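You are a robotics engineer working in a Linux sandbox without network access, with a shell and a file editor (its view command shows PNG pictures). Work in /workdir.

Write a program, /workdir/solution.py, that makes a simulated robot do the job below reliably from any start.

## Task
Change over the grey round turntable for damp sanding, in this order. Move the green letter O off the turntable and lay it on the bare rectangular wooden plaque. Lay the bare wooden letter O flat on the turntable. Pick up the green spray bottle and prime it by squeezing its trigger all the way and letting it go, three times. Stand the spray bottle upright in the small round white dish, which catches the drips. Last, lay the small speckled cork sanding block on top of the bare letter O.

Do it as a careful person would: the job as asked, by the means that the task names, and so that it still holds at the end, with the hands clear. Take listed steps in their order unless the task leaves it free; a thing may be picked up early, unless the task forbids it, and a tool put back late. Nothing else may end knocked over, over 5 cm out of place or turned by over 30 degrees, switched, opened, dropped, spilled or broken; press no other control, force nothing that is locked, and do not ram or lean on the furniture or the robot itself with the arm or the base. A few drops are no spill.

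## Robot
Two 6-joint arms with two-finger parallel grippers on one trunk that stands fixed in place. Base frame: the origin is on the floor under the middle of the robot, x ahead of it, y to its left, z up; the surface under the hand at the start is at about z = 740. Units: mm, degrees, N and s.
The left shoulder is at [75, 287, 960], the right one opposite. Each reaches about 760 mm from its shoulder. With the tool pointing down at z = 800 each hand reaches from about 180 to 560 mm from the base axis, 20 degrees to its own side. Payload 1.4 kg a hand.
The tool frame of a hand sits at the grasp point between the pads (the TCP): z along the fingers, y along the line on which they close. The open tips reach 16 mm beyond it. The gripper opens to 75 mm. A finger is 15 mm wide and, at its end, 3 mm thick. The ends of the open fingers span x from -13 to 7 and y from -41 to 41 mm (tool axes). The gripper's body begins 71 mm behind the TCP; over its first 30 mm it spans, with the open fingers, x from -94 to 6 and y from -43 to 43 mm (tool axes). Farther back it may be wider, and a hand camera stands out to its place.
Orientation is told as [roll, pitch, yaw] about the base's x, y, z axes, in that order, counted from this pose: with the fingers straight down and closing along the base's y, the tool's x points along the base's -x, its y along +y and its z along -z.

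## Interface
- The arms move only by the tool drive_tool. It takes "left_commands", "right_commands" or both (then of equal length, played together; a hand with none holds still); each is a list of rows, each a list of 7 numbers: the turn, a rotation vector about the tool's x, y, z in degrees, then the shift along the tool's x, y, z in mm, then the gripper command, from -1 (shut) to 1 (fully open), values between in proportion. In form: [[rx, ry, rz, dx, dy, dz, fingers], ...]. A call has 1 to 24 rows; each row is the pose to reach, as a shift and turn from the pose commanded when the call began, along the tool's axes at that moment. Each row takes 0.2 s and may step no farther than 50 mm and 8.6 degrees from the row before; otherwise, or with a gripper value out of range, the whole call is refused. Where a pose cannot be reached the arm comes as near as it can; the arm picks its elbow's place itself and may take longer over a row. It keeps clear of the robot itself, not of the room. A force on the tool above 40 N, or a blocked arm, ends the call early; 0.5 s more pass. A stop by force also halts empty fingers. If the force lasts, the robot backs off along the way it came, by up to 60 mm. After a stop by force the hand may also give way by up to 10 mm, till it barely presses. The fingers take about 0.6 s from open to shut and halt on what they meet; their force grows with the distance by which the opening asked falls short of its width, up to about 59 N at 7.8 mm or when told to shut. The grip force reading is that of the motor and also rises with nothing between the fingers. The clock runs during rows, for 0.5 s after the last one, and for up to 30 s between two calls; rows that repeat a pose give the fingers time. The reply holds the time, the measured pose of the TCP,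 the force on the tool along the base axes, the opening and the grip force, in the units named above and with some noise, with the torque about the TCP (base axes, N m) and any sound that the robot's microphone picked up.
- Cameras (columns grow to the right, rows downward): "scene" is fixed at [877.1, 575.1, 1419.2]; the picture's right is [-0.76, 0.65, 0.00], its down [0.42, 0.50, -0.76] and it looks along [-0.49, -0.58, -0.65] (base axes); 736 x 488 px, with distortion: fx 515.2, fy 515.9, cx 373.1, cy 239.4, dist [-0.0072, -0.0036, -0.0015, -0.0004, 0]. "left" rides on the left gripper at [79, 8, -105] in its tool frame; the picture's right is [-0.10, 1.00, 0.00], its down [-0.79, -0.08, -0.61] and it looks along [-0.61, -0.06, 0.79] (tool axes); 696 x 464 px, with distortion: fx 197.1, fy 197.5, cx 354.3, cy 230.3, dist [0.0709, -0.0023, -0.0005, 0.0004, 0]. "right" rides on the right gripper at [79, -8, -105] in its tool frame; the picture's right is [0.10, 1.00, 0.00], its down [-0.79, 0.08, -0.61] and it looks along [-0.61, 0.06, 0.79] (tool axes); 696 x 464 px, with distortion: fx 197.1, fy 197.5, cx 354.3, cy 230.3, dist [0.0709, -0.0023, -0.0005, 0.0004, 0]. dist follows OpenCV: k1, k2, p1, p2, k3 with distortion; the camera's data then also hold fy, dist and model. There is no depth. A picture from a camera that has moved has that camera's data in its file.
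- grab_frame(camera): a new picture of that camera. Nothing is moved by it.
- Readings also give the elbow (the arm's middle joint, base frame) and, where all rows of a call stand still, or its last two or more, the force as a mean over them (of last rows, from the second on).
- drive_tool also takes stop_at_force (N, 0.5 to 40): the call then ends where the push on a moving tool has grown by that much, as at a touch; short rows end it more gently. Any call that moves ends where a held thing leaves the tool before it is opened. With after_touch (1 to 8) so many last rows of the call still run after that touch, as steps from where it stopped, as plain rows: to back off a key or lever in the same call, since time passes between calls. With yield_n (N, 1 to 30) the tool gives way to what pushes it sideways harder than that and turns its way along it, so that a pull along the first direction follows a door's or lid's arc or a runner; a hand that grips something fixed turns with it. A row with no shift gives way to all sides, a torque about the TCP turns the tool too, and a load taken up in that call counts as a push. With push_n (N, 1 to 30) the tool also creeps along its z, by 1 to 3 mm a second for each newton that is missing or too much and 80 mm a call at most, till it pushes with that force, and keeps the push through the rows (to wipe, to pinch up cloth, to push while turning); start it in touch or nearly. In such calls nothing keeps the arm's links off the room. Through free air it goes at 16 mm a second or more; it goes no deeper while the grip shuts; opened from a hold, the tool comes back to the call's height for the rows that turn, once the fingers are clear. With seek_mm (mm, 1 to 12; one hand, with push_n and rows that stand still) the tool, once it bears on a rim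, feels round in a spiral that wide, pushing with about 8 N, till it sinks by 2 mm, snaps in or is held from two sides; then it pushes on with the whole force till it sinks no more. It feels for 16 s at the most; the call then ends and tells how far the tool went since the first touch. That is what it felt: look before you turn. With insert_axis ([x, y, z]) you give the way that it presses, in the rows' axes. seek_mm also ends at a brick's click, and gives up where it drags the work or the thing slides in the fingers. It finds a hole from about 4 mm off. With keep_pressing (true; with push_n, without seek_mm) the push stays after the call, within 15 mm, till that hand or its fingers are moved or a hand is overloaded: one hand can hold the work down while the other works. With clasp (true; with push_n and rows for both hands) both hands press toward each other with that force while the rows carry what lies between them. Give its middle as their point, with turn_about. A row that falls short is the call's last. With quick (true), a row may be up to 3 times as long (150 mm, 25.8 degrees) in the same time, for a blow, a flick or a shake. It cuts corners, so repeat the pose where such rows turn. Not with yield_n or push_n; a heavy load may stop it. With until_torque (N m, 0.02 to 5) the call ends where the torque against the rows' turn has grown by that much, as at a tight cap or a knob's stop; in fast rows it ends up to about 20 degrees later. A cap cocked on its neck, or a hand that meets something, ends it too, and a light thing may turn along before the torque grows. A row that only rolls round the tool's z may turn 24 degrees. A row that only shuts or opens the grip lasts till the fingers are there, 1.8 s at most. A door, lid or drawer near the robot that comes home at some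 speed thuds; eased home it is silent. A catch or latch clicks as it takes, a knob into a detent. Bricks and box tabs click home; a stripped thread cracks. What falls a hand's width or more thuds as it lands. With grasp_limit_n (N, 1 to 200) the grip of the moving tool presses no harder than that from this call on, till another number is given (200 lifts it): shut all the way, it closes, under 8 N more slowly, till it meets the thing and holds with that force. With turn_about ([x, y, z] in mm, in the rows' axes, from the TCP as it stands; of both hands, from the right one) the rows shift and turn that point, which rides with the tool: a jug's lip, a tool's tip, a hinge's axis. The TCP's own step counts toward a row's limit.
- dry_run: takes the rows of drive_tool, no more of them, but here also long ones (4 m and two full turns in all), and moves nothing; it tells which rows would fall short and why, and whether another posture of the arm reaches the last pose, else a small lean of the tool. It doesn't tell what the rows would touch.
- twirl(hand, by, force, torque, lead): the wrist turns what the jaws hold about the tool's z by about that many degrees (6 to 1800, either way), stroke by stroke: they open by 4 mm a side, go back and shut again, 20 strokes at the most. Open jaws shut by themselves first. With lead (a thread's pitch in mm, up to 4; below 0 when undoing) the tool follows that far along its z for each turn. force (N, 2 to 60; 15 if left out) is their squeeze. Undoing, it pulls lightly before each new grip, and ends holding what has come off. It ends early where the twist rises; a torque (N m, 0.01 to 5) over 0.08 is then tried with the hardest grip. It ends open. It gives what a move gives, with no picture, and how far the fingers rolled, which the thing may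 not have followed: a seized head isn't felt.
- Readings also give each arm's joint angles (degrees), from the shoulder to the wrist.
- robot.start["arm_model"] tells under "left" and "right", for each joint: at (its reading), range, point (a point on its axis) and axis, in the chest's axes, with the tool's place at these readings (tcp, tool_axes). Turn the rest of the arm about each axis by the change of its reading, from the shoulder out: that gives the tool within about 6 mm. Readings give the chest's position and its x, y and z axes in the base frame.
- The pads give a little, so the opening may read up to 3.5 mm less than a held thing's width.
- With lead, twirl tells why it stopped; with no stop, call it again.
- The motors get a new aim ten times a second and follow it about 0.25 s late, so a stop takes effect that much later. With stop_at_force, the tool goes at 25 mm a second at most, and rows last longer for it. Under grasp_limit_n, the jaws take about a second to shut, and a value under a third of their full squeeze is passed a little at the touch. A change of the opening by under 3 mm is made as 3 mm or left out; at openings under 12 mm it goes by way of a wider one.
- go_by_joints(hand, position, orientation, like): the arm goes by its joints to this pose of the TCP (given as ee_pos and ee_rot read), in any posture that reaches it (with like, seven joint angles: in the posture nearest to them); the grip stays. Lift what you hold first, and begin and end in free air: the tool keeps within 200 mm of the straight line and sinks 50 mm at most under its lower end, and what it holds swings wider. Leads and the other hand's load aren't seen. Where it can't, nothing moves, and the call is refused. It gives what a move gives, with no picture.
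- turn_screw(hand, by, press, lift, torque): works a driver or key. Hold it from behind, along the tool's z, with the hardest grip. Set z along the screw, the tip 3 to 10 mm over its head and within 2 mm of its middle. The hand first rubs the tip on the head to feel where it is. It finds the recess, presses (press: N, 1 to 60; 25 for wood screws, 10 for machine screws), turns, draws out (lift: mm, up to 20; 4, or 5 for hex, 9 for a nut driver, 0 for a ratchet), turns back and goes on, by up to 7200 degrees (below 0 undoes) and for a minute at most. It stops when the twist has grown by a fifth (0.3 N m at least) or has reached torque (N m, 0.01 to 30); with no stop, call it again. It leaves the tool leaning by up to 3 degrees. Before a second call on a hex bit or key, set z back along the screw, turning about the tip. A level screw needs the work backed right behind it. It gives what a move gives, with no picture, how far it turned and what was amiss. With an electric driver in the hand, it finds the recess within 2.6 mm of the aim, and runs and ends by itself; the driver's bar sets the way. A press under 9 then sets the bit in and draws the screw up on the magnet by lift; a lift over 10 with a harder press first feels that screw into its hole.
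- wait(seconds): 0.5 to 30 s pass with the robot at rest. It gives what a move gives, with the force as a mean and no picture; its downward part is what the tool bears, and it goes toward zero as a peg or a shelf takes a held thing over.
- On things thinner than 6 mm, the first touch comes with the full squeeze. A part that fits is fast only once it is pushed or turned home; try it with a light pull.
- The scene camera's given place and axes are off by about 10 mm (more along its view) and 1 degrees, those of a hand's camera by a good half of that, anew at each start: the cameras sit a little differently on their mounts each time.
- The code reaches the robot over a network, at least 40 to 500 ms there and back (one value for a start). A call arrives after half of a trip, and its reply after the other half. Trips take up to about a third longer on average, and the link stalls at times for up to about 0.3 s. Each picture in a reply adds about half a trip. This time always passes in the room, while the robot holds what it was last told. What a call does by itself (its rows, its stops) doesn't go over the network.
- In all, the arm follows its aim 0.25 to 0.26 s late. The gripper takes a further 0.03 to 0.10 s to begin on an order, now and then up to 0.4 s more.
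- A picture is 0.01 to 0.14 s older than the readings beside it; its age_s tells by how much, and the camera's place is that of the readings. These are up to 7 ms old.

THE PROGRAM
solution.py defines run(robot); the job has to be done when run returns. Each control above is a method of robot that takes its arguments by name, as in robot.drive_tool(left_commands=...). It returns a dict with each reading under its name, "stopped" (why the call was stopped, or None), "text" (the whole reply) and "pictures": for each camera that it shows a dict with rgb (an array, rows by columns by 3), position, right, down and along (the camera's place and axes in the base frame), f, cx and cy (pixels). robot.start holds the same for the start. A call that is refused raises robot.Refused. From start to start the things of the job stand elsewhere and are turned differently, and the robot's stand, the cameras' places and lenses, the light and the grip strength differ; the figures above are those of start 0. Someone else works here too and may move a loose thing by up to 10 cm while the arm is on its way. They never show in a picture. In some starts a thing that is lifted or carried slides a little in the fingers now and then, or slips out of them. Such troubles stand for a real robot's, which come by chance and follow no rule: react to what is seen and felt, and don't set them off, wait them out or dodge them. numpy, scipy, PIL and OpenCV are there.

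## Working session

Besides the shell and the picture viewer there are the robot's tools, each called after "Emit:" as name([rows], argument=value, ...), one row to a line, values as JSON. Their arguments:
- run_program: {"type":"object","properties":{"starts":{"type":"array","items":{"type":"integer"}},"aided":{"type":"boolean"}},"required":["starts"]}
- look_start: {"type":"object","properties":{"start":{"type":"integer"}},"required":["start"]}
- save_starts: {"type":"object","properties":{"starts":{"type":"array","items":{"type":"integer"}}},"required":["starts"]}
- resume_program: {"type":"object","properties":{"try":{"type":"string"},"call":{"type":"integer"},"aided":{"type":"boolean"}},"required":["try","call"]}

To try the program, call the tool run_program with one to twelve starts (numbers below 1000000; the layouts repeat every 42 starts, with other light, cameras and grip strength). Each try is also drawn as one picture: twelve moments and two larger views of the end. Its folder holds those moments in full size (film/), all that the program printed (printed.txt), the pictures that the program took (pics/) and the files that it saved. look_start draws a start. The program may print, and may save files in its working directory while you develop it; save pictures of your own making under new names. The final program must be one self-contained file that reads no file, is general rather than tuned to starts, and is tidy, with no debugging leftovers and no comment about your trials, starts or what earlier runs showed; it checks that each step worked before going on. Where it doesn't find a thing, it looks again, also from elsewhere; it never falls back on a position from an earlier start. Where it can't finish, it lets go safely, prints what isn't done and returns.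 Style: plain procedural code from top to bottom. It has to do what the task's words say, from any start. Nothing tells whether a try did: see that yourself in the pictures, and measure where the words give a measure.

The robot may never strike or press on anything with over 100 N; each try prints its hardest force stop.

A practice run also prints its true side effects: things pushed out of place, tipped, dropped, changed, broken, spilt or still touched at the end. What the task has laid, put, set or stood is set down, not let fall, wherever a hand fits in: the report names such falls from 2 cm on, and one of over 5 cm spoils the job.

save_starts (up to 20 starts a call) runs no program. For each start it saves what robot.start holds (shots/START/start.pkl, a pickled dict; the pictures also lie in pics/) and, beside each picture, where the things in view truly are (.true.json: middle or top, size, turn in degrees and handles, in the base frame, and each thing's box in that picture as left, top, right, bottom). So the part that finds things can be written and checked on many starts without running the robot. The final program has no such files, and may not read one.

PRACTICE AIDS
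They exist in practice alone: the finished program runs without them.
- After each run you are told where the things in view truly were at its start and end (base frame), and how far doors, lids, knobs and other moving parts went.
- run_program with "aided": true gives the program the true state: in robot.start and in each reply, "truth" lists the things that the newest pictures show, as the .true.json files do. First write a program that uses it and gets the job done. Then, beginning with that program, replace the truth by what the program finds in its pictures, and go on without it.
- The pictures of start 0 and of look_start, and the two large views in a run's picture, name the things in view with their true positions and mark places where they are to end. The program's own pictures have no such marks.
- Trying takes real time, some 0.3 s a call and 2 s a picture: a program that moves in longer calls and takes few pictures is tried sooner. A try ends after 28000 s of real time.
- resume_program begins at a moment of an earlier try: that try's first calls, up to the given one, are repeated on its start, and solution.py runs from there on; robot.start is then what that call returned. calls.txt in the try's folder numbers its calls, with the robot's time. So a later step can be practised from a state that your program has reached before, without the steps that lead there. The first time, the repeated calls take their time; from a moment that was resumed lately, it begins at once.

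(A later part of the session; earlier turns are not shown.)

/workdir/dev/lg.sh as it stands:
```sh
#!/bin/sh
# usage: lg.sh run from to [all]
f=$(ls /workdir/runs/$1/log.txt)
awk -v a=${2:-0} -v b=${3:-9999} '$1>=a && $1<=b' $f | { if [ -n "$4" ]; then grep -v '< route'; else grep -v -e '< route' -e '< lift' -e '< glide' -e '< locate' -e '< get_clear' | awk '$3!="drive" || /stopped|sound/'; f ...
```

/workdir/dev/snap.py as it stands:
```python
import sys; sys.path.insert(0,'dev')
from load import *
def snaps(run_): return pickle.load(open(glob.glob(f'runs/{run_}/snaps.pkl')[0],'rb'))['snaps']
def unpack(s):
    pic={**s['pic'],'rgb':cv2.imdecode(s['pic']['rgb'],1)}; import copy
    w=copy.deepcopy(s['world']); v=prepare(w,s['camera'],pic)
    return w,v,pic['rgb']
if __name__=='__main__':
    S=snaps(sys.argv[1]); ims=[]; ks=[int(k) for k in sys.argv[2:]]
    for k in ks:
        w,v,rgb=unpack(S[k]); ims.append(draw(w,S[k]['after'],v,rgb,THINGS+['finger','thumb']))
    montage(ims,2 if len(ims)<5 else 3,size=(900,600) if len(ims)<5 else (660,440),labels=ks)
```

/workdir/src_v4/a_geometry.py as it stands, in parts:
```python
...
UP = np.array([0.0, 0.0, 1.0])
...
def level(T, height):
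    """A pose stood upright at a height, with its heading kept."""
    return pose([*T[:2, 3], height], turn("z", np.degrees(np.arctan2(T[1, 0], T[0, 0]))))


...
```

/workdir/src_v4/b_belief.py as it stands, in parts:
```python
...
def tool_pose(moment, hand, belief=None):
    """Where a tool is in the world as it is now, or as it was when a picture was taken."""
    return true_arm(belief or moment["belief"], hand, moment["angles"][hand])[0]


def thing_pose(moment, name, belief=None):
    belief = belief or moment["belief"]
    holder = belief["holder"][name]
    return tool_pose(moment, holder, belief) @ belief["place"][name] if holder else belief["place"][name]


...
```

```bash
cd /workdir; dev/lg.sh 040_start1047 240 280 all | cut -c1-150; cat > /tmp/t33.py <<'E'
import sys; sys.path.insert(0,'dev')
from snap import *
# all standings: foot offset while held (last look), lean after release
import os
rows=[]
for r in sorted(glob.glob('runs/03[3-9]*')+glob.glob('runs/04*')):
    if not os.path.exists(r+'/snaps.pkl'): continue
    S=snaps(r[5:]); last=None
    for k,s in enumerate(S):
        b=s['after']
        if 'bottle' not in b['place'] or 'dish' not in b['place']: continue
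        w={**s['world'],'belief':b}; B,D=thing_pose(w,'bottle'),thing_pose(w,'dish'); L=level(B,0)[:3,:3]
        f=(B[:3,3]-D[:3,3]-10*UP)@L; ln=np.degrees(B[:3,2]@L)[:2]
        if b['holder']['bottle']:
            if norm(f[:2])<15 and f[2]<5 and s['camera']!='scene': last=(f,ln,b['holder']['bottle'],prev)
            prev=f
        elif last and s['camera']=='scene':
            rows.append((r[5:],*last,ln)); last=None
pickle.dump(rows,open('/tmp/rows.pkl','wb'))
for r in sorted(rows,key=lambda r:r[1][1]): print(r[0],r[3][0],'above',r[4][:2],'foot',r[1],'lean held',r[2],'after',r[5])
E
python /tmp/t33.py | awk 'NR%1==0' | cut -c1-130 | sed -e 's/  */ /g' | cut -c1-3,10- | head -120
```

```text
240 409.8 look#60 scene bot dis | tur gre bot bar dis pla blo |
242 411.8 look#61 right bot dis | tur gre bot bar dis pla blo |
242 411.8 < home_in [left] miss [-0.1 -0.2 -2.2] 0.4deg
243 414.5 drive l 3 [346.2 526.4 971.6] w 23.8 f 60.1 [1.5 2.9 -1.9] 
243 414.5 < glide [left] miss [0.9 0.1 -1.5] 0.2deg
245 415.7 look#62 scene bot dis | tur gre bot bar dis pla blo |
247 417.7 look#63 right bot dis | tur gre bot bar dis pla blo |
247 417.7 < home_in [left] miss [0.2 0.5 -2.2] 0.4deg
248 420.3 drive l 2 [346.2 526.7 965.1] w 23.8 f 59.7 [3.3 4.6 -1.7] 
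248 420.3 < glide [left] miss [0.3 0.7 -0.8] 0.2deg
249 422.2 drive l 6 [344.1 525.2 962.1] w 23.8 f 60.3 [-2.1 -1.2 9. ] 
249 422.2 < glide [left] miss [-1.8 -0.8 12.2] 0.7deg
251 423.4 look#64 right bot dis | tur gre bot bar dis pla blo |
252 425.6 drive l 2 [343.8 525.9 963.4] w 23.8 f 60.2 [0.8 0.9 2.3] 
253 427.3 drive l 2 [343.7 526.1 963.4] w 63.8 f 0.1 [-0.2 -0.2 0. ] 
254 429.6 drive l 8 [343.7 524.7 1021.9] w 63.8 f 0.0 [-0.6 -1.7 -1. ] 
254 429.6 < glide [left] miss [0.1 -1.3 -1.5] 0.3deg
256 430.8 look#65 left bot | tur gre bot bar dis pla blo |
256 430.8 < set_down [left, bottle, dish] True
258 433.4 look#66 scene dis bot | tur gre bot bar dis pla blo |
258 433.4 < locate [dish, bottle]
258 433.4 < get_clear []
260 435.3 look#67 scene dis bot | tur gre bot bar dis pla blo |
260 435.3 < locate [dish, bottle]
260 435.3 < plan [bottle] cost 0.0 left [334.9 501. 963.3] h12 t27 spot False
262 442.6 drive r 24 [340.2 -382.8 1046.2] w 74.6 f 0.2 [-0.8 -0.1 -2.8] 
263 446.1 drive r 14 [239.6 -503.6 1046.4] w 74.6 f 0.1 [-1.2 3.2 -2.7] 
263 446.1 < travel [right] [233.6 -506.8 1050. ] h-50 t20 miss [-0.2 -0.2 -2.7]
265 449.3 drive l 8 [304.6 496.2 1034. ] w 63.8 f 0.0 [3. 2.8 2.6] 
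265 449.3 < travel [left] [299.8 493.7 1032.5] h12 t27 miss [0.1 0.3 0.3]
266 450.6 drive l 2 [304.9 495.5 1033.9] w 69.8 f 0.0 [1.8 1.9 1.8] 
268 451.7 look#68 left bot | tur gre bot bar dis pla blo |
269 454.9 drive l 5 [322. 498.4 1003.2] w 69.8 f 0.1 [-0.8 0.4 1.3] 
269 454.9 < glide [left] miss [-0.1 0.9 -0.6] 0.4deg
271 456.0 look#69 left bot | tur gre bot bar dis pla blo |
271 456.0 < home_in [left] miss [-0.2 0.5 -0.6] 0.5deg
272 459.8 drive l 12 [342.9 501.9 962.1] w 69.8 f 0.0 [-0.3 0.1 2.6] 
272 459.8 < glide [left] miss [0. 0.1 -0.7] 0.1deg
273 461.3 drive l 2 [343.1 501.7 961.3] w 23.8 f 60.4 [0. -0.4 2.4] 
274 463.8 drive l 9 [318.7 461.6 1005.6] w 23.8 f 60.1 [-4.7 -2.9 -9.9] 
274 463.8 < lift [left]
276 465.0 look#70 scene bot | tur gre bot bar dis pla blo | JUMP [dis]
276 465.0 < pick [left, bottle]
278 469.2 drive l 8 [318.4 503.2 1020.5] w 23.8 f 60.3 [-3.2 -3.8 -10.8] 
278 469.2 < travel [left] [315. 500.2 1019.7] h-2 t26 miss [-1.3 1.1 -0.4]
280 470.4 look#71 scene bot dis | tur gre bot bar dis pla blo |
0391023 l above [-0.2 -7.6] foot [-6.1 -8.4 -1.3] lean held [-1. 1.3] after [-1.4 1.4]
0391037 l above [ 2.8 -3.5] foot [11.9 -8. 0.3] lean held [-0.6 1.6] after [-0.3 7.9]
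0391023 l above [2.5 0. ] foot [-1.2 -5.8 -1.6] lean held [-1.2 1.4] after [-0.7 3.3]
0391044 r above [-0.2 -6.5] foot [-2.2 -3.9 2.6] lean held [0.9 0.3] after [0.8 4.6]
0401049 l above [ 1.8 -1.3] foot [-3.8 -3.9 1. ] lean held [0.4 1.6] after [0. 4.6]
0391023 l above [0.8 2.3] foot [-7.2 -3.5 -0.4] lean held [-0.9 1.2] after [-1.7 2.6]
0391041 l above [-0.6 -2.8] foot [ 2.9 -3.2 0.7] lean held [-1. -1.8] after [-1.4 4.4]
0361027 l above [ 1.5 -2.3] foot [ 0.5 -2.9 -1.3] lean held [-1.2 1. ] after [-1.1 -2.3]
0391037 l above [ 4.2 -3.5] foot [ 0.1 -2.8 0.4] lean held [-0.3 0.2] after [-0.8 1.1]
0391044 r above [1.1 1.9] foot [-14.4 -2.8 0.1] lean held [2.1 1.6] after [2.1 2.6]
0401047 l above [ 0.7 -2.3] foot [-1.1 -2.6 2.7] lean held [1. 0.1] after [1. 5.2]
0391044 r above [ 4.9 -1.1] foot [-14.5 -2.5 0.6] lean held [3.4 1. ] after [3.5 1.7]
0361031 l above [-4.2 1.5] foot [-1.8 -2.3 -1.5] lean held [0.1 0.5] after [-0. -0.8]
0341017 l above [0.7 1. ] foot [-1. -2.2 -1.5] lean held [0.1 1. ] after [0.6 3. ]
033457 l above [-1.3 1.2] foot [-6.8 -2.1 0.9] lean held [1.4 0.9] after [0.8 1.4]
0391044 r above [-0.8 -6. ] foot [-13.5 -2. 0.7] lean held [2.4 0.6] after [2.4 1.5]
0341019 l above [-0.4 -0.4] foot [-5.6 -2. 0.2] lean held [0.4 0.9] after [ 0.1 -3.6]
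0341016 l above [ 0.2 -1.2] foot [-2.2 -1.9 1.3] lean held [-0. 1.2] after [-0.9 2.1]
0401048 l above [1.7 0.4] foot [-0.6 -1.9 0.8] lean held [0.1 1.1] after [-0.1 7.4]
0341008 l above [ 3.2 -0.6] foot [ 0.3 -1.9 0.5] lean held [-0.2 1.1] after [-0.9 1.7]
033431 l above [2.2 4. ] foot [-1.5 -1.9 -0.3] lean held [-0.9 0.2] after [0.5 2.6]
0402017 l above [ 0.5 -4.2] foot [ 0.2 -1.7 -0.2] lean held [-0.8 0.9] after [-1.3 1.2]
0351012 l above [-4.2 -2. ] foot [-1.6 -1.7 -1.2] lean held [-0.4 0.4] after [-0.1 3.7]
0391037 l above [ 7.3 -1.1] foot [-0.1 -1.6 -0.8] lean held [1.3 0.8] after [0.9 2.6]
0361029 l above [ 1.6 -0.7] foot [-1.2 -1.5 -0.8] lean held [-0.4 1. ] after [-1.2 0.7]
0361023 l above [-0.7 1. ] foot [-0.7 -1.5 0.1] lean held [-0.7 0.7] after [-1.1 6.4]
0361028 l above [-2.2 1.3] foot [ 0.6 -1.3 -0.5] lean held [-0.3 1.1] after [-1.5 1.5]
0391037 l above [ 6. -1.] foot [13.3 -1.3 -0.8] lean held [-0. 1.3] after [0. 2.3]
0402022 l above [-4.2 -1.4] foot [-3.1 -0.9 0.3] lean held [0.2 0.3] after [0.9 0.3]
033446 l above [ 0.5 -1.5] foot [ 1.2 -0.9 1.2] lean held [ 0.4 -1.1] after [ 1.4 -7.3]
0361026 l above [1.4 1. ] foot [-0.1 -0.8 -0.5] lean held [ 1.2 -0.8] after [ 1.3 -2.5]
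0361025 l above [-4.6 0.3] foot [-1.2 -0.8 -1.2] lean held [-0.4 1.3] after [-1.3 -0.3]
0381023 l above [1.3 0.8] foot [-1.5 -0.7 -0.7] lean held [-0.5 0.3] after [-0.9 0.9]
0361024 l above [-2. -0.] foot [-1.7 -0.7 -0.6] lean held [-0.1 -0. ] after [-0.2 -0.4]
0361023 l above [ 0.4 -0.7] foot [ 0.5 -0.7 -0.9] lean held [-1.1 0.5] after [-1.3 0.8]
0341009 l above [ 0.3 -2.5] foot [-0.6 -0.6 0.7] lean held [-1.1 0.7] after [-1.8 6.4]
0341018 l above [1.9 0.4] foot [ 0.7 -0.5 0.5] lean held [-0. -0.8] after [ 0.1 -1.5]
0402016 l above [ 2.7 -0.8] foot [ 0.5 -0.4 0.7] lean held [-0.5 0.4] after [-0.9 1. ]
0402021 l above [-6.4 -1.3] foot [-5.5 -0.2 0.7] lean held [0.3 0.8] after [0.4 8. ]
0341014 l above [-2.7 -1.9] foot [-1.1 -0.1 0.1] lean held [-0.8 0.8] after [-2.1 0.6]
0361030 l above [-6. 0.4] foot [-1.3 -0.1 0.1] lean held [0.4 1.3] after [ 0.1 -2.1]
0391041 l above [3.5 2.3] foot [ 1.5 -0. -2.8] lean held [-0.3 -1.3] after [-0.6 -0.5]
0341010 l above [-7.5 -2.3] foot [-11. -0. -0.3] lean held [2. 0.6] after [1.4 1.1]
0401047 l above [0.6 2.9] foot [-0.4 -0. 0.1] lean held [ 1. -0.1] after [1.8 6.1]
0361021 l above [1.3 1.5] foot [2.8 0. 1.4] lean held [-1.3 -1. ] after [-1.2 -0.3]
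0351009 l above [ 1.5 -0.9] foot [-0.4 0.1 -0.6] lean held [-1.2 0.7] after [-1.7 6.2]
0381044 r above [-1.1 0.5] foot [-0.7 0.1 1.1] lean held [ 0.8 -0.1] after [0. 0.7]
033433 l above [2.1 4.1] foot [1.4 0.2 0.3] lean held [-1.3 -1.6] after [-0.9 -0.9]
0402019 l above [-0.1 -3. ] foot [-1.3 0.2 -0.6] lean held [0. 0.8] after [-0.2 0.1]
03384 l above [2.1 1. ] foot [0.1 0.2 0.8] lean held [0. 0.6] after [-1.1 0.1]
0341015 r above [-3.9 -2.5] foot [-0.8 0.3 -0.2] lean held [-0.2 0.9] after [-1.1 4.1]
0391023 l above [-4.3 4.4] foot [-10.4 0.3 0. ] lean held [-1.2 1. ] after [-0.9 0.7]
033426 l above [-3.9 0.9] foot [-3.1 0.4 0.7] lean held [0.5 0.6] after [-0.8 0.6]
0361020 l above [-1.1 2.7] foot [2.1 0.5 0.7] lean held [-0.8 -2.2] after [-0.7 -2.9]
033439 l above [-0.1 -1.5] foot [ 0.2 0.5 -0.6] lean held [-0.8 0.9] after [-1.3 0.9]
0391037 l above [1.2 4.2] foot [ 5.5 0.6 -0.7] lean held [0.2 1.4] after [-0.4 0.4]
0391023 l above [ 3.9 -0.2] foot [ 1.6 0.7 -0.6] lean held [-0.8 0.4] after [-0.4 1.8]
0402020 l above [-0.7 2.6] foot [-3.1 0.7 -1. ] lean held [2.9 0.6] after [ 2.9 -0.6]
0341011 l above [-1.9 -0.4] foot [-1.4 0.7 -1.2] lean held [0.2 1. ] after [-0.2 0.8]
033433 l above [-3.7 1.7] foot [2.1 0.7 0.9] lean held [-2. -1.5] after [-2.4 -7.5]
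0391044 r above [3.8 0.3] foot [0.1 0.8 0.9] lean held [1.2 0.3] after [0.8 1.1]
033446 l above [-1.6 -2. ] foot [0.9 0.8 0.9] lean held [-0.9 -1.3] after [-3. -4.5]
033432 l above [-0.1 0.6] foot [-0.6 1. 0.5] lean held [-1. -1.3] after [-1.6 -1.2]
0361022 l above [3.5 0.4] foot [-2. 1.1 -0.2] lean held [3.1 0.4] after [-1.1 -0.1]
0401048 l above [-0.1 2.8] foot [-0.2 1.3 1.4] lean held [0.4 1. ] after [0.4 0.7]
0381037 l above [3.1 3. ] foot [1.4 1.3 0.7] lean held [0.8 0.2] after [ 1.3 -0.1]
033453 l above [-0.2 3.2] foot [6.3 1.6 1.2] lean held [-1.5 -1.4] after [-0.3 -1.1]
0402018 l above [-1. 0.2] foot [-0.3 1.7 0.5] lean held [2.7 0.5] after [2.1 0.5]
0391037 l above [1.2 3.5] foot [2.6 1.8 0.5] lean held [-0.1 0.7] after [-1.7 -6.6]
0341013 l above [-2.9 0.3] foot [-2. 2. -1.2] lean held [-0.2 1.1] after [-0.1 1.3]
0401047 l above [0.3 5.5] foot [-1.1 2. 1. ] lean held [ 0.9 -0.4] after [ 1.1 -1.5]
033450 l above [-0.3 3.4] foot [1.3 2.1 0. ] lean held [-1.1 -1.1] after [-1.7 -4. ]
0401046 l above [ 0.2 -0.7] foot [0.8 2.6 1. ] lean held [0.2 0. ] after [-0.3 -0.6]
0391023 l above [-5.1 4.1] foot [-2.8 3.1 -0.3] lean held [-1.3 -0.3] after [-0.9 -2.6]
0391023 l above [0.2 6.9] foot [-1.3 3.1 1.1] lean held [-0.7 0.2] after [-2.2 -5.2]
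0391041 l above [-1.8 5.3] foot [-0.4 3.9 1.7] lean held [ 0.7 -0.9] after [ 0.1 -7.9]
0391044 r above [-0.6 4.6] foot [-2.5 4. 1.5] lean held [0.6 0.6] after [ 1.6 -4.9]
0402021 l above [-3.6 3. ] foot [ 0.2 4.3 -0.3] lean held [-0.6 0.9] after [-1.1 -2.8]
0391037 l above [-1.7 2.5] foot [ 2.6 4.4 -1. ] lean held [-0.1 1. ] after [-0.5 0.8]
0391041 l above [-0.8 3.1] foot [4.5 4.4 0.1] lean held [-1.6 -1.7] after [-1.4 -6.6]
0391044 r above [-5. 3.8] foot [-3.2 5.5 1.1] lean held [0.4 0.6] after [0. 3.1]
0391041 l above [1.8 7.3] foot [13.6 5.9 -2.8] lean held [-2. -1.7] after [-2.3 -0.8]
```

```bash
cd /workdir; cat src/b_belief.py | sed -n 1,124p; cat > /tmp/t34.py <<'E'
import sys; sys.path.insert(0,'dev')
from snap import *
for r,ks in (('040_start1048',range(38,51)),('040_start2021',range(57,66)),('038_start1037',range(57,68))):
    S=snaps(r)
    for k in ks:
        s=S[k]; b=s['after']; w={**s['world'],'belief':b}; B,D=thing_pose(w,'bottle'),thing_pose(w,'dish'); L=level(B,0)[:3,:3]; h=b['holder']['bottle']
        print(r,k,s['camera'],h,'lean',np.degrees(B[:3,2]@L)[:2],'dish tilt',np.degrees(D[:3,2]@L)[:2],'tool y up %.1f'%np.degrees(tool_pose(w,h)[2,1]) if h else '','hold y %.1f'%np.degrees(b['place']['bottle'][1,2]) if h else '')
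E
python /tmp/t34.py
```

```text
# ---------------------------------------------------------------- what is believed
# The filter's state: the twist of the scene camera; for each arm the offsets of its six joints,
# the shift of its base and the twist of its camera; and a twist for each thing.

SLOT = {"scene": slice(0, 6), "left": slice(6, 21), "right": slice(21, 36)}
SLOT.update({name: slice(36 + 6 * k, 42 + 6 * k) for k, name in enumerate(THINGS)})
STATES = 36 + 6 * len(THINGS)
SCENE_DOUBT = [8, 8, 15, 0.9, 0.9, 0.9]
ARM_DOUBT = [0.4, 0.4, 0.7, 3.5, 1.2, 2, 6, 4, 3, 4, 4, 6, 0.5, 0.5, 0.5]
ARM_DRIFT = [0.07, 0.07, 0.07, 0.17, 0.15, 0.17, 0.6, 0.6, 0.6, 0, 0, 0, 0, 0, 0]
RESTING = [10, 10, 0.5, 0.3, 0.3, 8]
LEANING = [5, 5, 1, 4, 4, 8]
REST_DRIFT = [0.4, 0.4, 0, 0, 0, 0.3]
GRIPPED = [5, 2, 5, 3, 5, 3]
GRIP_DRIFT = [1, 0.3, 1, 0.5, 1.5, 0.5]


def first_belief():
    """Nothing found yet. A wrist that reads wrongly in pitch still has its fingertips near their reading."""
    spread = np.diag(np.r_[SCENE_DOUBT, ARM_DOUBT, ARM_DOUBT, np.ones(STATES - 36)])
    for hand in SIDE:
        first = SLOT[hand].start
        spread[first + 6, first + 3] = 240 * np.radians(ARM_DOUBT[3])
    return {"error": np.zeros(STATES), "cov": spread @ spread.T, "place": {}, "holder": {}}


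def with_thing(belief, name, place, doubt, holder=None):
    """The belief with a thing put anew: on its own, or in the tool frame of the hand that holds it."""
    cov, slot = belief["cov"].copy(), SLOT[name]
    cov[slot], cov[:, slot] = 0, 0
    cov[slot, slot] = np.diag(np.square(doubt))
    return {"error": belief["error"], "cov": cov, "place": {**belief["place"], name: place},
            "holder": {**belief["holder"], name: holder}}


def doubt_at_rest(name, T):
    """How closely a guessed place holds. A bottle may lean, unless it stands on the table."""
    return LEANING if name == "bottle" and T[2, 3] > TABLE + 5 else RESTING


def without(belief, name):
    return {**belief, **{key: {k: v for k, v in belief[key].items() if k != name} for key in ("place", "holder")}}


def nudged(belief, step):
    """The belief moved by one step of the state, or by many side by side."""
    places = {}
    for name, T in belief["place"].items():
        pivot = np.zeros(3) if belief["holder"][name] else T[:3, 3]
        places[name] = pose(pivot) @ twist(step[..., SLOT[name]]) @ pose(-pivot) @ T
    return {**belief, "error": belief["error"] + step, "place": places}


def true_arm(belief, hand, angles):
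    """Where the tool and the joints truly are at these joint readings."""
    error = belief["error"][..., SLOT[hand]]
    T, joints = forward(hand, angles + error[..., :6])
    return pose(error[..., 6:9]) @ T, joints + error[..., None, 6:9]


def readings_for(belief, hand, T):
    """The joint readings that put the tool truly at a pose, and the margin to the arm's limits."""
    error = belief["error"][SLOT[hand]]
    angles, stretch = backward(hand, pose(-error[6:9]) @ T)
    angles = angles - error[:6]
    return angles, np.minimum(stretch / 1.5, np.minimum(angles - JOINT_LOW, JOINT_HIGH - angles).min(-1))


def tool_pose(moment, hand, belief=None):
    """Where a tool is in the world as it is now, or as it was when a picture was taken."""
    return true_arm(belief or moment["belief"], hand, moment["angles"][hand])[0]


def thing_pose(moment, name, belief=None):
    belief = belief or moment["belief"]
    holder = belief["holder"][name]
    return tool_pose(moment, holder, belief) @ belief["place"][name] if holder else belief["place"][name]


def camera_pose(view, belief):
    camera = view["camera"]
    mount = twist(belief["error"][..., SLOT[camera]][..., -6:])
    if camera == "scene":
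        return view["pose"] @ mount
    return tool_pose(view, camera, belief) @ view["mount"] @ mount


def held(world, hand):
    return next((name for name, holder in world["belief"]["holder"].items() if holder == hand), None)


def finger_solids(T, width):
    return [("finger", T @ pose([0, width / 2, 0])), ("thumb", T @ pose([0, -width / 2, 0]))]


def arm_solids(belief, hand, angles, width):
    """One arm as (shape, pose) pairs, its camera last."""
    T, joints = true_arm(belief, hand, angles)
    solids = [("shoulder", pose(joints[0]))]
    for shape, a, b in zip(("upper arm", "forearm", "wrist", "motor"), joints, joints[1:]):
        solids.append((shape, pose(a, Rotation.align_vectors(b - a, UP)[0].as_matrix())))
    return solids + finger_solids(T, width) + [("palm", T), ("camera", T)]


def all_solids(view, belief):
    """Everything known that can stand in a camera's way."""
    solids = [("stand", np.eye(4))] + [(name, thing_pose(view, name, belief)) for name in belief["place"]]
    for hand in SIDE:
        arm = arm_solids(belief, hand, view["angles"][hand], view["width"][hand])
        solids += arm[:-1] if hand == view["camera"] else arm
    return solids


def ground(belief, name, points):
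    """The height at which a thing would rest with its middle over each point."""
    height = np.full(points.shape[:-1], TABLE)
    for other in CARRIERS.get(name, ()):
        if other in belief["place"] and not belief["holder"][other]:
            T = belief["place"][other]
            over = side_distance(SHAPES[other][0]["rows"][-1:], apply(inv(T), points)) < 0
            height = np.where(over, np.maximum(height, T[2, 3] + TOPS[other]), height)
    return height
040_start1048 38 scene left lean [0.3 0.5] dish tilt [-0.4  0.5] tool y up -0.8 hold y -1.3
040_start1048 39 right left lean [0.3 0.4] dish tilt [-0.4  0.5] tool y up -0.9 hold y -1.3
040_start1048 40 right left lean [0.2 0.3] dish tilt [-0.4  0.5] tool y up -0.9 hold y -1.1
040_start1048 41 right left lean [0.4 1.1] dish tilt [-0.3  0.6] tool y up -0.0 hold y -1.1
040_start1048 42 scene left lean [-0.4 -0.4] dish tilt [-0.3  0.6] tool y up -0.6 hold y -0.2
040_start1048 43 scene left lean [-0.4 -0.6] dish tilt [-0.3  0.6] tool y up -0.6 hold y -0.0
040_start1048 44 scene left lean [0.2 0.6] dish tilt [-0.3  0.6] tool y up 0.7 hold y 0.1
040_start1048 45 right left lean [0.8 0.5] dish tilt [-0.3  0.6] tool y up 0.8 hold y 0.3
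040_start1048 46 scene left lean [-0.7  0.4] dish tilt [-0.3  0.6] tool y up 1.0 hold y 0.6
040_start1048 47 right left lean [-0.2  0.4] dish tilt [-0.3  0.6] tool y up 1.0 hold y 0.6
040_start1048 48 right left lean [0.1 1.1] dish tilt [-0.3  0.6] tool y up 1.9 hold y 0.8
040_start1048 49 left None lean [0.2 7.4] dish tilt [-0.2  0.7]  
040_start1048 50 scene None lean [-0.1  7.4] dish tilt [-0.2  0.7]  
040_start2021 57 scene left lean [-0.6  1. ] dish tilt [-0.1  0.8] tool y up 0.8 hold y -0.2
040_start2021 58 scene left lean [-0.6  1.1] dish tilt [-0.1  0.8] tool y up 0.8 hold y -0.3
040_start2021 59 scene left lean [-0.1  0.9] dish tilt [-0.1  0.8] tool y up 0.5 hold y -0.4
040_start2021 60 right left lean [-0.2  0.7] dish tilt [-0.1  0.8] tool y up 0.6 hold y -0.2
040_start2021 61 scene left lean [1.4 0.9] dish tilt [-0.1  0.8] tool y up 0.5 hold y -0.3
040_start2021 62 right left lean [1.2 0.9] dish tilt [-0.1  0.8] tool y up 0.6 hold y -0.3
040_start2021 63 right left lean [0.3 0.8] dish tilt [-0.1  0.8] tool y up 0.6 hold y -0.2
040_start2021 64 left None lean [0.7 7.1] dish tilt [-0.1  0.8]  
040_start2021 65 scene None lean [0.4 8. ] dish tilt [-0.1  0.8]  
038_start1037 57 right left lean [-1.  -0.8] dish tilt [0.6 0.5] tool y up 0.8 hold y -0.1
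038_start1037 58 right left lean [-0.8 -0.6] dish tilt [0.6 0.5] tool y up 0.5 hold y -0.1
038_start1037 59 scene left lean [-0.1  0.7] dish tilt [0.6 0.5] tool y up -0.7 hold y -0.0
038_start1037 60 scene left lean [-0.2  0.7] dish tilt [0.6 0.5] tool y up -0.7 hold y -0.1
038_start1037 61 scene left lean [0.4 0.6] dish tilt [0.7 0.5] tool y up -0.7 hold y -0.1
038_start1037 62 right left lean [0.9 0.5] dish tilt [0.7 0.5] tool y up -0.7 hold y -0.2
038_start1037 63 scene left lean [0.6 0.4] dish tilt [0.7 0.5] tool y up -0.6 hold y -0.2
038_start1037 64 right left lean [-0.   0.1] dish tilt [0.7 0.5] tool y up -0.6 hold y -0.4
038_start1037 65 right left lean [0.8 0.2] dish tilt [0.6 0.5] tool y up -1.0 hold y -0.8
038_start1037 66 left None lean [ 1.9 -0.7] dish tilt [0.6 0.5]  
038_start1037 67 scene None lean [ 1.3 -0.1] dish tilt [0.6 0.5]  
```

```bash
cd /workdir; cp -r src src_v5; python - <<'E'
import glob,pickle,numpy as np
for f in glob.glob('/tmp/w*.pkl'):
    w=pickle.load(open(f,'rb'))
    if isinstance(w,dict) and 'layings' in w:
        w['aim off']={n:np.zeros(3) for n in w['layings']}; w['passed']=set(); pickle.dump(w,open(f,'wb'))
E
time python dev/t8.py > /tmp/base8.txt 2>&1; cut -d'|' -f1 /tmp/base8.txt
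```

```text
 0 26r~11t61 Lg10 >-24,24 a70 
 1 9lt56 L >0,21 a30 
 2 8rt36 @740 2lt52 L >0,6 a0 
 3 10rt36 @799 4lt60 L >0,0 a0 
 4 ASIDE 9lt40 L [600 240] 16rt52 @740g8 7lt52 L >-18,9 a5 
 5 10rt36 @740 4lt52 L >6,0 a0 
 6 5lt60 L >0,9 a0 
 7 7rt52 L >12,-9 a10 
 8 3lt56 L >0,-21 a0 
 9 11rt36 @740 5lt52 L >-12,18 a10 
10 18lt60 Lm9 >12,-15 a30 
11 3lt56 L >12,0 a0 
12 0lt36 L >0,0 a0 
13 8l~11t37 L >-0,-3 a10 
14 19rt60 L >-24,6 a70 
15 ASIDE 5lt70 L [720 210] 7lt60 L >12,-9 a0 
16 7l~11t57 L >0,-0 a0 
17 9rt56 L >-12,6 a80 
18 12rt60 L >0,-9 a70 
19 21rt60 Lg9 >12,-18 a55 
20 11rt56 L >-12,6 a75 
21 1lt36 L >0,-0 a10 
22 14rt60 Lg13 >-0,0 a30 
23 16rt47 @740 2lt42 L >-0,3 a0 
24 11rt42 @799 5lt60 L >0,0 a0 
25 13rt60 L >-12,0 a50 
26 1lt36 Lc4 >-0,3 a0 
27 11rt47 L >12,-9 a60 
29 ASIDE 2lt75 L [750 240] 20lt60 Lm9 >-30,3 a15 
30 16rt60 L >-12,-12 a65 
31 ASIDE 2lt75 L [750 270] 13rt47 @740 6lt52 L >-6,3 a5 
32 4lt56 L >-0,-15 a10 
33 0lt15 L >-0,0 a0 
34 58l~21t62 Lg10m3 >-36,-3 a20 
35 0lt42 L >-0,12 a0 
36 0rt15 L >0,0 a0 
37 ASIDE 12lt55 L [630 150] 53r*t56 Lm6 >36,-18 a20 
38 11rt60 L >-12,12 a20 
39 6lt36g6 L >0,0 a0 
40 0lt27 L >0,0 a0 
41 0lt36 L >-0,0 a0 
real	4m20.548s
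user	8m30.376s
sys	0m1.936s
```

```bash
cd /workdir; ls; wc -l src/*.py; cat src/d_plan.py
```

```text
dev
pics
runs
shots
solution.py
src
src_v1
src_v2
src_v3
src_v4
src_v5
start0
tab.py
  273 src/a_geometry.py
  124 src/b_belief.py
  423 src/c_vision.py
  286 src/d_plan.py
  399 src/e_motion.py
  327 src/f_job.py
 1832 total


# ---------------------------------------------------------------- clearance
# For planning, a hand is a set of balls in its tool frame: x, y, z, radius and the gap it likes.

HAND_BALLS = ([(88, y, -126, 14, 25) for y in (-7, 7)] + [(55, 0, -127, 10, 25), (20, 0, -127, 12, 25)]
              + [(-44, 0, z, 32, 30) for z in (-125, -160, -195)] + [(-78, 0, -118, 20, 25)]
              + [(x, y, -82, 24, 25) for x in (-12, -45, -78) for y in (-27, 27)])
FINGER_BALLS = [(-8, 12, -50, 15, 15), (-40, 12, -52, 15, 15), (-70, 12, -58, 15, 15), (-3, 6, -25, 9, 10),
                (-28, 6, -26, 9, 10), (1, 3, -6, 5, 7), (-15, 3, -4, 5, 7), (2, 2, 11, 4, 6), (-5, 2, 7, 4, 6)]
ARM_BALLS = [(0.6, 40), (1, 48), (1.25, 42), (1.5, 40), (1.75, 40), (2, 42), (2.5, 42), (3, 42), (3.7, 38)]
HOVER = 60
REGRASP = 6
LOADS = {name: cloud(name, 22) for name in THINGS}


def balls(belief, hand, angles, opening):
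    """The middles, radii and wanted gaps of the balls that stand for a hand and its arm."""
    T, joints = true_arm(belief, hand, angles)
    fingers = [(x, side * (y + opening / 2), *others) for x, y, *others in FINGER_BALLS for side in (-1, 1)]
    own = np.array(HAND_BALLS + fingers)
    along, radii = np.array(ARM_BALLS).T
    shares = np.maximum(0, 1 - np.abs(along[:, None] - np.arange(5)))
    return (np.concatenate([apply(T, own[:, :3]), shares @ joints], -2),
            np.r_[own[:, 3], radii], np.r_[own[:, 4], np.full(len(radii), 35)])


def obstacles(world, *ignored):
    belief = world["belief"]
    return [("stand", np.eye(4))] + [(name, T) for name, T in belief["place"].items()
                                     if name not in ignored and not belief["holder"][name]]


def other_arm(world, hand):
    other = OTHER[hand]
    load = [(name, thing_pose(world, name)) for name in THINGS if name == held(world, other)]
    return arm_solids(world["belief"], other, world["angles"][other], world["width"][other]) + load


def clutter_gap(world, points):
    """How far points are from what else stands on the table, taken as the taller the farther out it is."""
    top = TABLE + 36 + 190 * ramp(charted(world["outside"], points), 240, 560)
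    return corner_distance(charted(world["clutter gap"], points), points[..., 2] - top)


def arm_gaps(world, hand, angles, opening, solids):
    """For each ball its gap to known things, table and own arm, its gap to other things, and the gap it likes."""
    points, radii, wanted = balls(world["belief"], hand, angles, opening)
    known = np.minimum(distance(solids, points, 85), points[..., 2] - TABLE)
    count = len(HAND_BALLS)
    shoulder, upper_arm = np.array([60, 300 * SIDE[hand], 900]), points[..., -len(ARM_BALLS), None, :]
    for own in (shoulder, shoulder + 60 * UP, (shoulder + 2 * upper_arm) / 3, upper_arm):
        known[..., :count] = np.minimum(known[..., :count], norm(points[..., :count, :] - own, axis=-1) - 45)
    return known - radii, clutter_gap(world, points) - radii, wanted


def posture_cost(world, hand, poses, opening, solids, way=HOVER * UP):
    """What it costs in reach and clearance to bring a tool to each pose from a way off; inf if it can't."""
    flat = poses.reshape(-1, 4, 4)
    way = np.broadcast_to(way, poses.shape[:-2] + (3,)).reshape(-1, 3)
    cost = np.zeros(len(flat))
    for share in (0, 1):
        live = np.flatnonzero(np.isfinite(cost))
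        angles, margin = readings_for(world["belief"], hand, pose(share * way[live]) @ flat[live])
        strain = 6 * ramp(margin, 22, 2) ** 2 + 16 * ramp(margin, 10, 2) + 5 * ramp(angles[:, 0], 50, 90) ** 2
        cost[live] = np.maximum(cost[live], np.where(margin > 2, strain, np.inf))
        live, angles = live[margin > 2], angles[margin > 2]
        for part_of in np.array_split(np.arange(len(live)), 1 + len(live) // 3000):
            known, other, wanted = arm_gaps(world, hand, angles[part_of], opening, solids)
            tight = 10 * ramp(known, wanted, 2) ** 2 + 30 * ramp(known, 0.5 * wanted, 0) ** 2 * (wanted > 20)
            tight = np.where(known > 1.5, tight, np.inf).max(-1, initial=0)
            tight += 12 * (ramp(other, 0.6 * wanted, -6) ** 2).max(-1, initial=0)
            cost[live[part_of]] += tight * (1 - 0.6 * share)
    return cost.reshape(poses.shape[:-2])


def holding_cost(world, hand, poses, grasps, *conditions):
    """The posture cost of each grasp of a thing in each of some poses, reckoned a few grasps at a time."""
    batches = np.array_split(grasps, 1 + len(grasps) * len(poses) // 30000)
    return np.concatenate([posture_cost(world, hand, poses @ batch[:, None], *conditions) for batch in batches])


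def resting_cost(world, name, poses, solids, wanted):
    """What it costs in clearance to lower a thing to each pose."""
    points = apply(poses, LOADS[name])
    known = np.min([distance(solids, points + height * UP, wanted).min(-1) for height in (2, 25, 50)], 0)
    other = clutter_gap(world, points).min(-1)
    return np.where(known > 2, 12 * ramp(known, wanted, 0) ** 2, np.inf) + 14 * ramp(other, 0.6 * wanted, -8) ** 2


# ---------------------------------------------------------------- grasps and goals

def pinch(point, heading, tilt, depth):
    """The tool pose that sinks the pads to a depth round a point of a top face, and their length there."""
    T = pointing([0, 0, 0], heading, tilt)
    pad = apply(T, PAD)
    sunk = pad[:, 2] < pad[:, 2].min() + depth
    forwards = np.array([np.cos(np.radians(heading)), np.sin(np.radians(heading)), 0])
    span = pad[sunk] @ forwards
    return pose(point - forwards * (span.min() + span.max()) / 2 - (pad[:, 2].min() + depth) * UP) @ T, np.ptp(span)


PAD = np.array([(x, 0, z + 1) for z in np.arange(-45, 14.5) for x in (6, np.interp(z, *np.array(FINGER).T[:2]))])
TILTS = (-15, 0, 15, 27, 36, 42, 47, 52, 56, 60, 64)


def letter_grasps():
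    """Across the wall of an O, with one finger in its hole.

    At a straight wall the hand may lean back from the O to reach farther. In a bend, fingers that
    come in flat are apt to twist it.
    """
    holds = (21, 0, 0), (15, 0, 1.5), (18, 11, 5), (15, 21, 9)
    for end, heading, tilt, (depth, lean, cost) in product((0, 180), (90, 270), TILTS, holds):
        half = pose([0, 0, 0], turn("z", end))
        T, length = pinch([0, 0, depth / 2], heading, tilt, depth)
        cost += 1.5 * ramp(abs(tilt - 20), 20, 45)
        for y in (-16, -8, 0, 8, 16):
            if length < 60 - 2 * abs(y):
                yield half @ pose([37, y, 31 - depth / 2], turn("y", lean)) @ T, cost + (y / 16) ** 2
        for angle in range(18, 180, 18):
            if length < 26 and not lean:
                in_bend = half @ pose([0, 21, 0], turn("z", angle)) @ pose([37, 0, 31 - depth / 2])
                yield in_bend @ T, cost + 12 + 13 * ramp(tilt, 27, 56)


def block_grasps():
    """Across the block's width, best near its middle."""
    for x, heading, tilt, (depth, cost) in product((-25, -12, 0, 12, 25), (0, 180), TILTS, ((20, 0), (14, 1.5))):
        yield pinch([x, 0, 30], heading, tilt, depth)[0], (x / 18) ** 2 + cost + ramp(abs(tilt - 20), 20, 45)


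def bottle_grasps():
    """Across the head, which leaves the trigger and the collar free for the other hand."""
    for x, heading, tilt in product((-14, -2, 10), (0, 180), range(-10, 76, 5)):
        yield pinch([x, 0, 223], heading, tilt, 25)[0], ((x + 2) / 10) ** 2 + 2 * ramp(abs(tilt - 30), 15, 45)


def gather(grasps):
    return tuple(np.array(column) for column in zip(*grasps))


GRASPS = {"green O": gather(letter_grasps()), "bare O": gather(letter_grasps()), "block": gather(block_grasps()),
          "bottle": gather(bottle_grasps())}
WIDTHS = {"green O": 36, "bare O": 36, "block": 62, "bottle": 26}
OPENINGS = {"green O": 64, "bare O": 64, "block": 75, "bottle": 70}


def squared(grasps):
    """What grasps become when the closing pads have turned the thing's upright sides flat against them."""
    closing = grasps[..., :3, 1]
    righting = Rotation.from_rotvec(np.cross(closing, unit(closing * [1, 1, 0])))
    return pose(grasps[..., :3, 3], righting.as_matrix() @ grasps[..., :3, :3])


def goals(world, name, target, fine=False):
    """The poses in which a thing may end on its target, with what each costs. Far away, few are in reach."""
    base = pose(world["aim off"][name]) @ world["belief"]["place"][target]
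    step = 5 if fine or np.hypot(base[0, 3] - 60, abs(base[1, 3]) - 300) > 690 else 10
    if target == "plaque":
        along, across = np.arange(-36, 37, 12 * step / 10), np.arange(-39, 40, 3)
    else:
        along = across = {"turntable": [-30, -15, 0, 15, 30], "bare O": [-10, 0, 10], "dish": [0]}[target]
    x, y, heading = np.meshgrid(along, across, np.arange(0, 360, step), indexing="ij")
    rotations = turn("z", heading.ravel()).reshape(x.shape + (3, 3))
    poses = base @ pose(np.stack([x, y, 0 * x + TOPS[target]], -1), rotations)
    crooked = {"plaque": 7, "bare O": 1}.get(target, 0) * ramp(np.abs(heading % 180 - 90), 0, 45)
    cost = (x ** 2 + y ** 2) / {"plaque": 100, "turntable": 200}.get(target, 40) + crooked
    solids = obstacles(world, name, target, *CARRIERS.get(target, ()))
    cost = cost + [resting_cost(world, name, row, solids, 10) for row in poses]
    keep = np.isfinite(cost) & (np.argsort(np.argsort(cost, 1), 1) < 3) & (cost < cost.min() + 25)
    return poses[keep], cost[keep] - cost.min()


def free_spots(world, name):
    """Poses near the job's things at which a thing can be put down for a while, with their costs."""
    step, margin, headings = (6, 200, np.arange(0, 360, 30)) if name == "bottle" else (7, 60, np.arange(0, 180, 22.5))
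    firm = (world["outside"] < margin) & (world["off table"] < -25)
    places = FIELD[::step, ::step][firm[::step, ::step]] + TABLE * UP
    here = thing_pose(world, name)[None, :3, 3] * [1, 1, 0]
    places = np.vstack([places, here + ground(world["belief"], name, here) * UP])
    poses = pose(places[:, None], turn("z", headings))
    cost = resting_cost(world, name, poses, obstacles(world, name), 30) + 6 * ramp(poses[..., 0, 3], 260, 200)
    if name == "green O" and places[-1, 2] > TABLE + 40:
        cost[-1] = 0
    return poses[cost < 6], cost[cost < 6]


def spots_out_of_the_way(world):
    """Free spots for the bottle, which cost the more the nearer they are to the arms' ways to the other things."""
    poses, cost = free_spots(world, "bottle")
    ways = np.array([(1 - share) * np.array([60, 300 * side]) + share * thing_pose(world, name)[:2, 3]
                     for side in SIDE.values() for name in ("turntable", "plaque", "bare O")
                     for share in (0.5, 0.65, 0.8, 1)])
    cost = cost + 20 * ramp(norm(poses[:, None, :2, 3] - ways, axis=-1).min(1), 230, 60)
    cost = cost + 5 * ramp(norm(poses[:, :2, 3] - thing_pose(world, "dish")[:2, 3], axis=1), 180, 100)
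    cheapest = np.argsort(cost)[:400]
    return poses[cheapest], cost[cheapest]


def laying_cost(world, hand, name, grasps, ends):
    """What it costs to lay a thing down in each of some poses, for each grasp."""
    return holding_cost(world, hand, ends[0], grasps, OPENINGS[name] - 10, obstacles(world, name)) + ends[1]


def cheapest_laying(world, name, ends):
    """The onward cost for a plan whose end is one of some poses."""
    return lambda hand, grasps: laying_cost(world, hand, name, grasps, ends).min(1, initial=np.inf)


def plan(world, name, onward_cost):
    """The cheapest way to take a thing for its next use, at once or by way of a free spot.

    onward_cost(hand, grasps) tells what that use costs. Returns the whole cost, the hand, its grasp
    and the spot to go to first, if any.
    """
    now, solids, opening = world["belief"]["place"][name], obstacles(world, name), OPENINGS[name]
    grasps, grasp_cost = GRASPS[name]
    holds = squared(grasps)
    distrust = sum(8 * ramp(np.max(apart(grasps, failed), 0), 25, 0) for failed in world["failed grasps"][name])
    taking = {hand: grasp_cost + distrust + posture_cost(world, hand, now @ grasps, opening, solids) for hand in SIDE}
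    options = [(np.inf, None, None, None)]
    for hand in SIDE:
        able = np.flatnonzero(taking[hand] < taking[hand].min() + 40)
        if len(able):
            total = taking[hand][able] + onward_cost(hand, holds[able])
            options.append((total.min(), hand, grasps[able[total.argmin()]], None))
    spots, spot_cost = free_spots(world, name)
    if min(option[0] for option in options) > REGRASP + 4 and len(spots):
        onwards = np.full(len(spots), np.inf)
        for hand in SIDE:
            using = grasp_cost + onward_cost(hand, holds)
            able = np.argsort(using)[:60]
            total = holding_cost(world, hand, spots, grasps[able], opening, solids).T + using[able]
            onwards = np.minimum(onwards, total.min(1))
        useful = np.argsort(onwards + spot_cost)[:150]
        for hand in SIDE:
            able = np.argsort(taking[hand])[:200]
            total = holding_cost(world, hand, spots[useful], holds[able], opening, solids).T + taking[hand][able]
            total += (onwards + spot_cost)[useful, None] + REGRASP
            spot, grasp = np.unravel_index(total.argmin(), total.shape)
            options.append((total.min(), hand, grasps[able[grasp]], spots[useful[spot]]))
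    return min(options, key=lambda option: option[0])


def bottle_in_the_way(world, name, target):
    """Whether it is the bottle that makes a thing hard to bring to its target."""
    def cost(case):
        return plan(case, name, cheapest_laying(case, name, goals(case, name, target)))[0]

    usual = cost(world)
    return usual > 19 and usual > cost({**world, "belief": without(world["belief"], "bottle")}) + 8


# The squeezing hand comes from the side, with one finger before the trigger and one behind the collar.
SQUEEZES = np.array([pointing([-15.5, 0, height], heading, tilt, roll) @ pose([0, 0, 4]) for heading in (90, -90)
                     for height, tilt, roll in ((150, 90, 0), (152.5, 96, 0), (155, 102, 0), (163, 60, 180),
                                                (164, 70, 180), (165, 80, 180), (166, 90, 180))])
OPEN_HAND = np.concatenate([apply(T, cloud(shape, 8)) for shape, T in
                            finger_solids(np.eye(4), 75) + finger_solids(np.eye(4), 48) + [("palm", np.eye(4))]])
RUN_IN = 70


def priming_options(world, holder, grasps):
    """For each grasp of the bottle: the least cost of priming, the bottle's pose and the other hand's squeeze."""
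    solids = obstacles(world, "bottle")
    places = FIELD[::12, ::12][world["outside"][::12, ::12] < 300]
    places = places[(np.abs(places[:, 0] - 420) < 200) & (np.abs(places[:, 1]) < 330)]
    places = (places[:, None] + np.outer(TABLE + np.array([55, 95, 135]), UP)).reshape(-1, 3)
    poses = pose(places[:, None], turn("z", np.arange(0, 360, 15))).reshape(-1, 4, 4)
    load, middle = apply(poses, LOADS["bottle"]), poses[:, :3, 3]
    below = middle * [1, 1, 0] + (TABLE + 10) * UP
    cost = (12 * ramp(np.minimum(distance(solids, load), clutter_gap(world, load)).min(1), 40, 10) ** 2
            + 3 * ramp(np.minimum(distance(solids, below, 100), clutter_gap(world, below)), 100, 0)
            + (middle[:, 2] - TABLE) / 25 + np.maximum(charted(world["outside"], middle), 0) / 40 + poses[:, 0, 0] - 1)
    poses, cost = poses[cost < 14], cost[cost < 14]
    tools = poses[:, None] @ SQUEEZES
    cost = cost[:, None] + posture_cost(world, OTHER[holder], tools, 75, solids, -RUN_IN * tools[..., :3, 2])
    keep = np.argsort(cost.min(1))[:500]
    poses, cost = poses[keep], cost[keep]
    holding = holding_cost(world, holder, poses, grasps, WIDTHS["bottle"], solids, 10 * UP)
    gaps = np.array([distance(finger_solids(grasp, WIDTHS["bottle"]) + [("palm", grasp), ("camera", grasp)],
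                              apply(SQUEEZES, OPEN_HAND), 30).min(1) for grasp in grasps])
    total = cost + holding[..., None] + np.where(gaps > 4, 12 * ramp(gaps, 25, 0) ** 2, np.inf)[:, None]
    place, squeeze = np.unravel_index(total.reshape(len(grasps), -1).argmin(1), cost.shape)
    return total.min((1, 2)), poses[place], SQUEEZES[squeeze]
```

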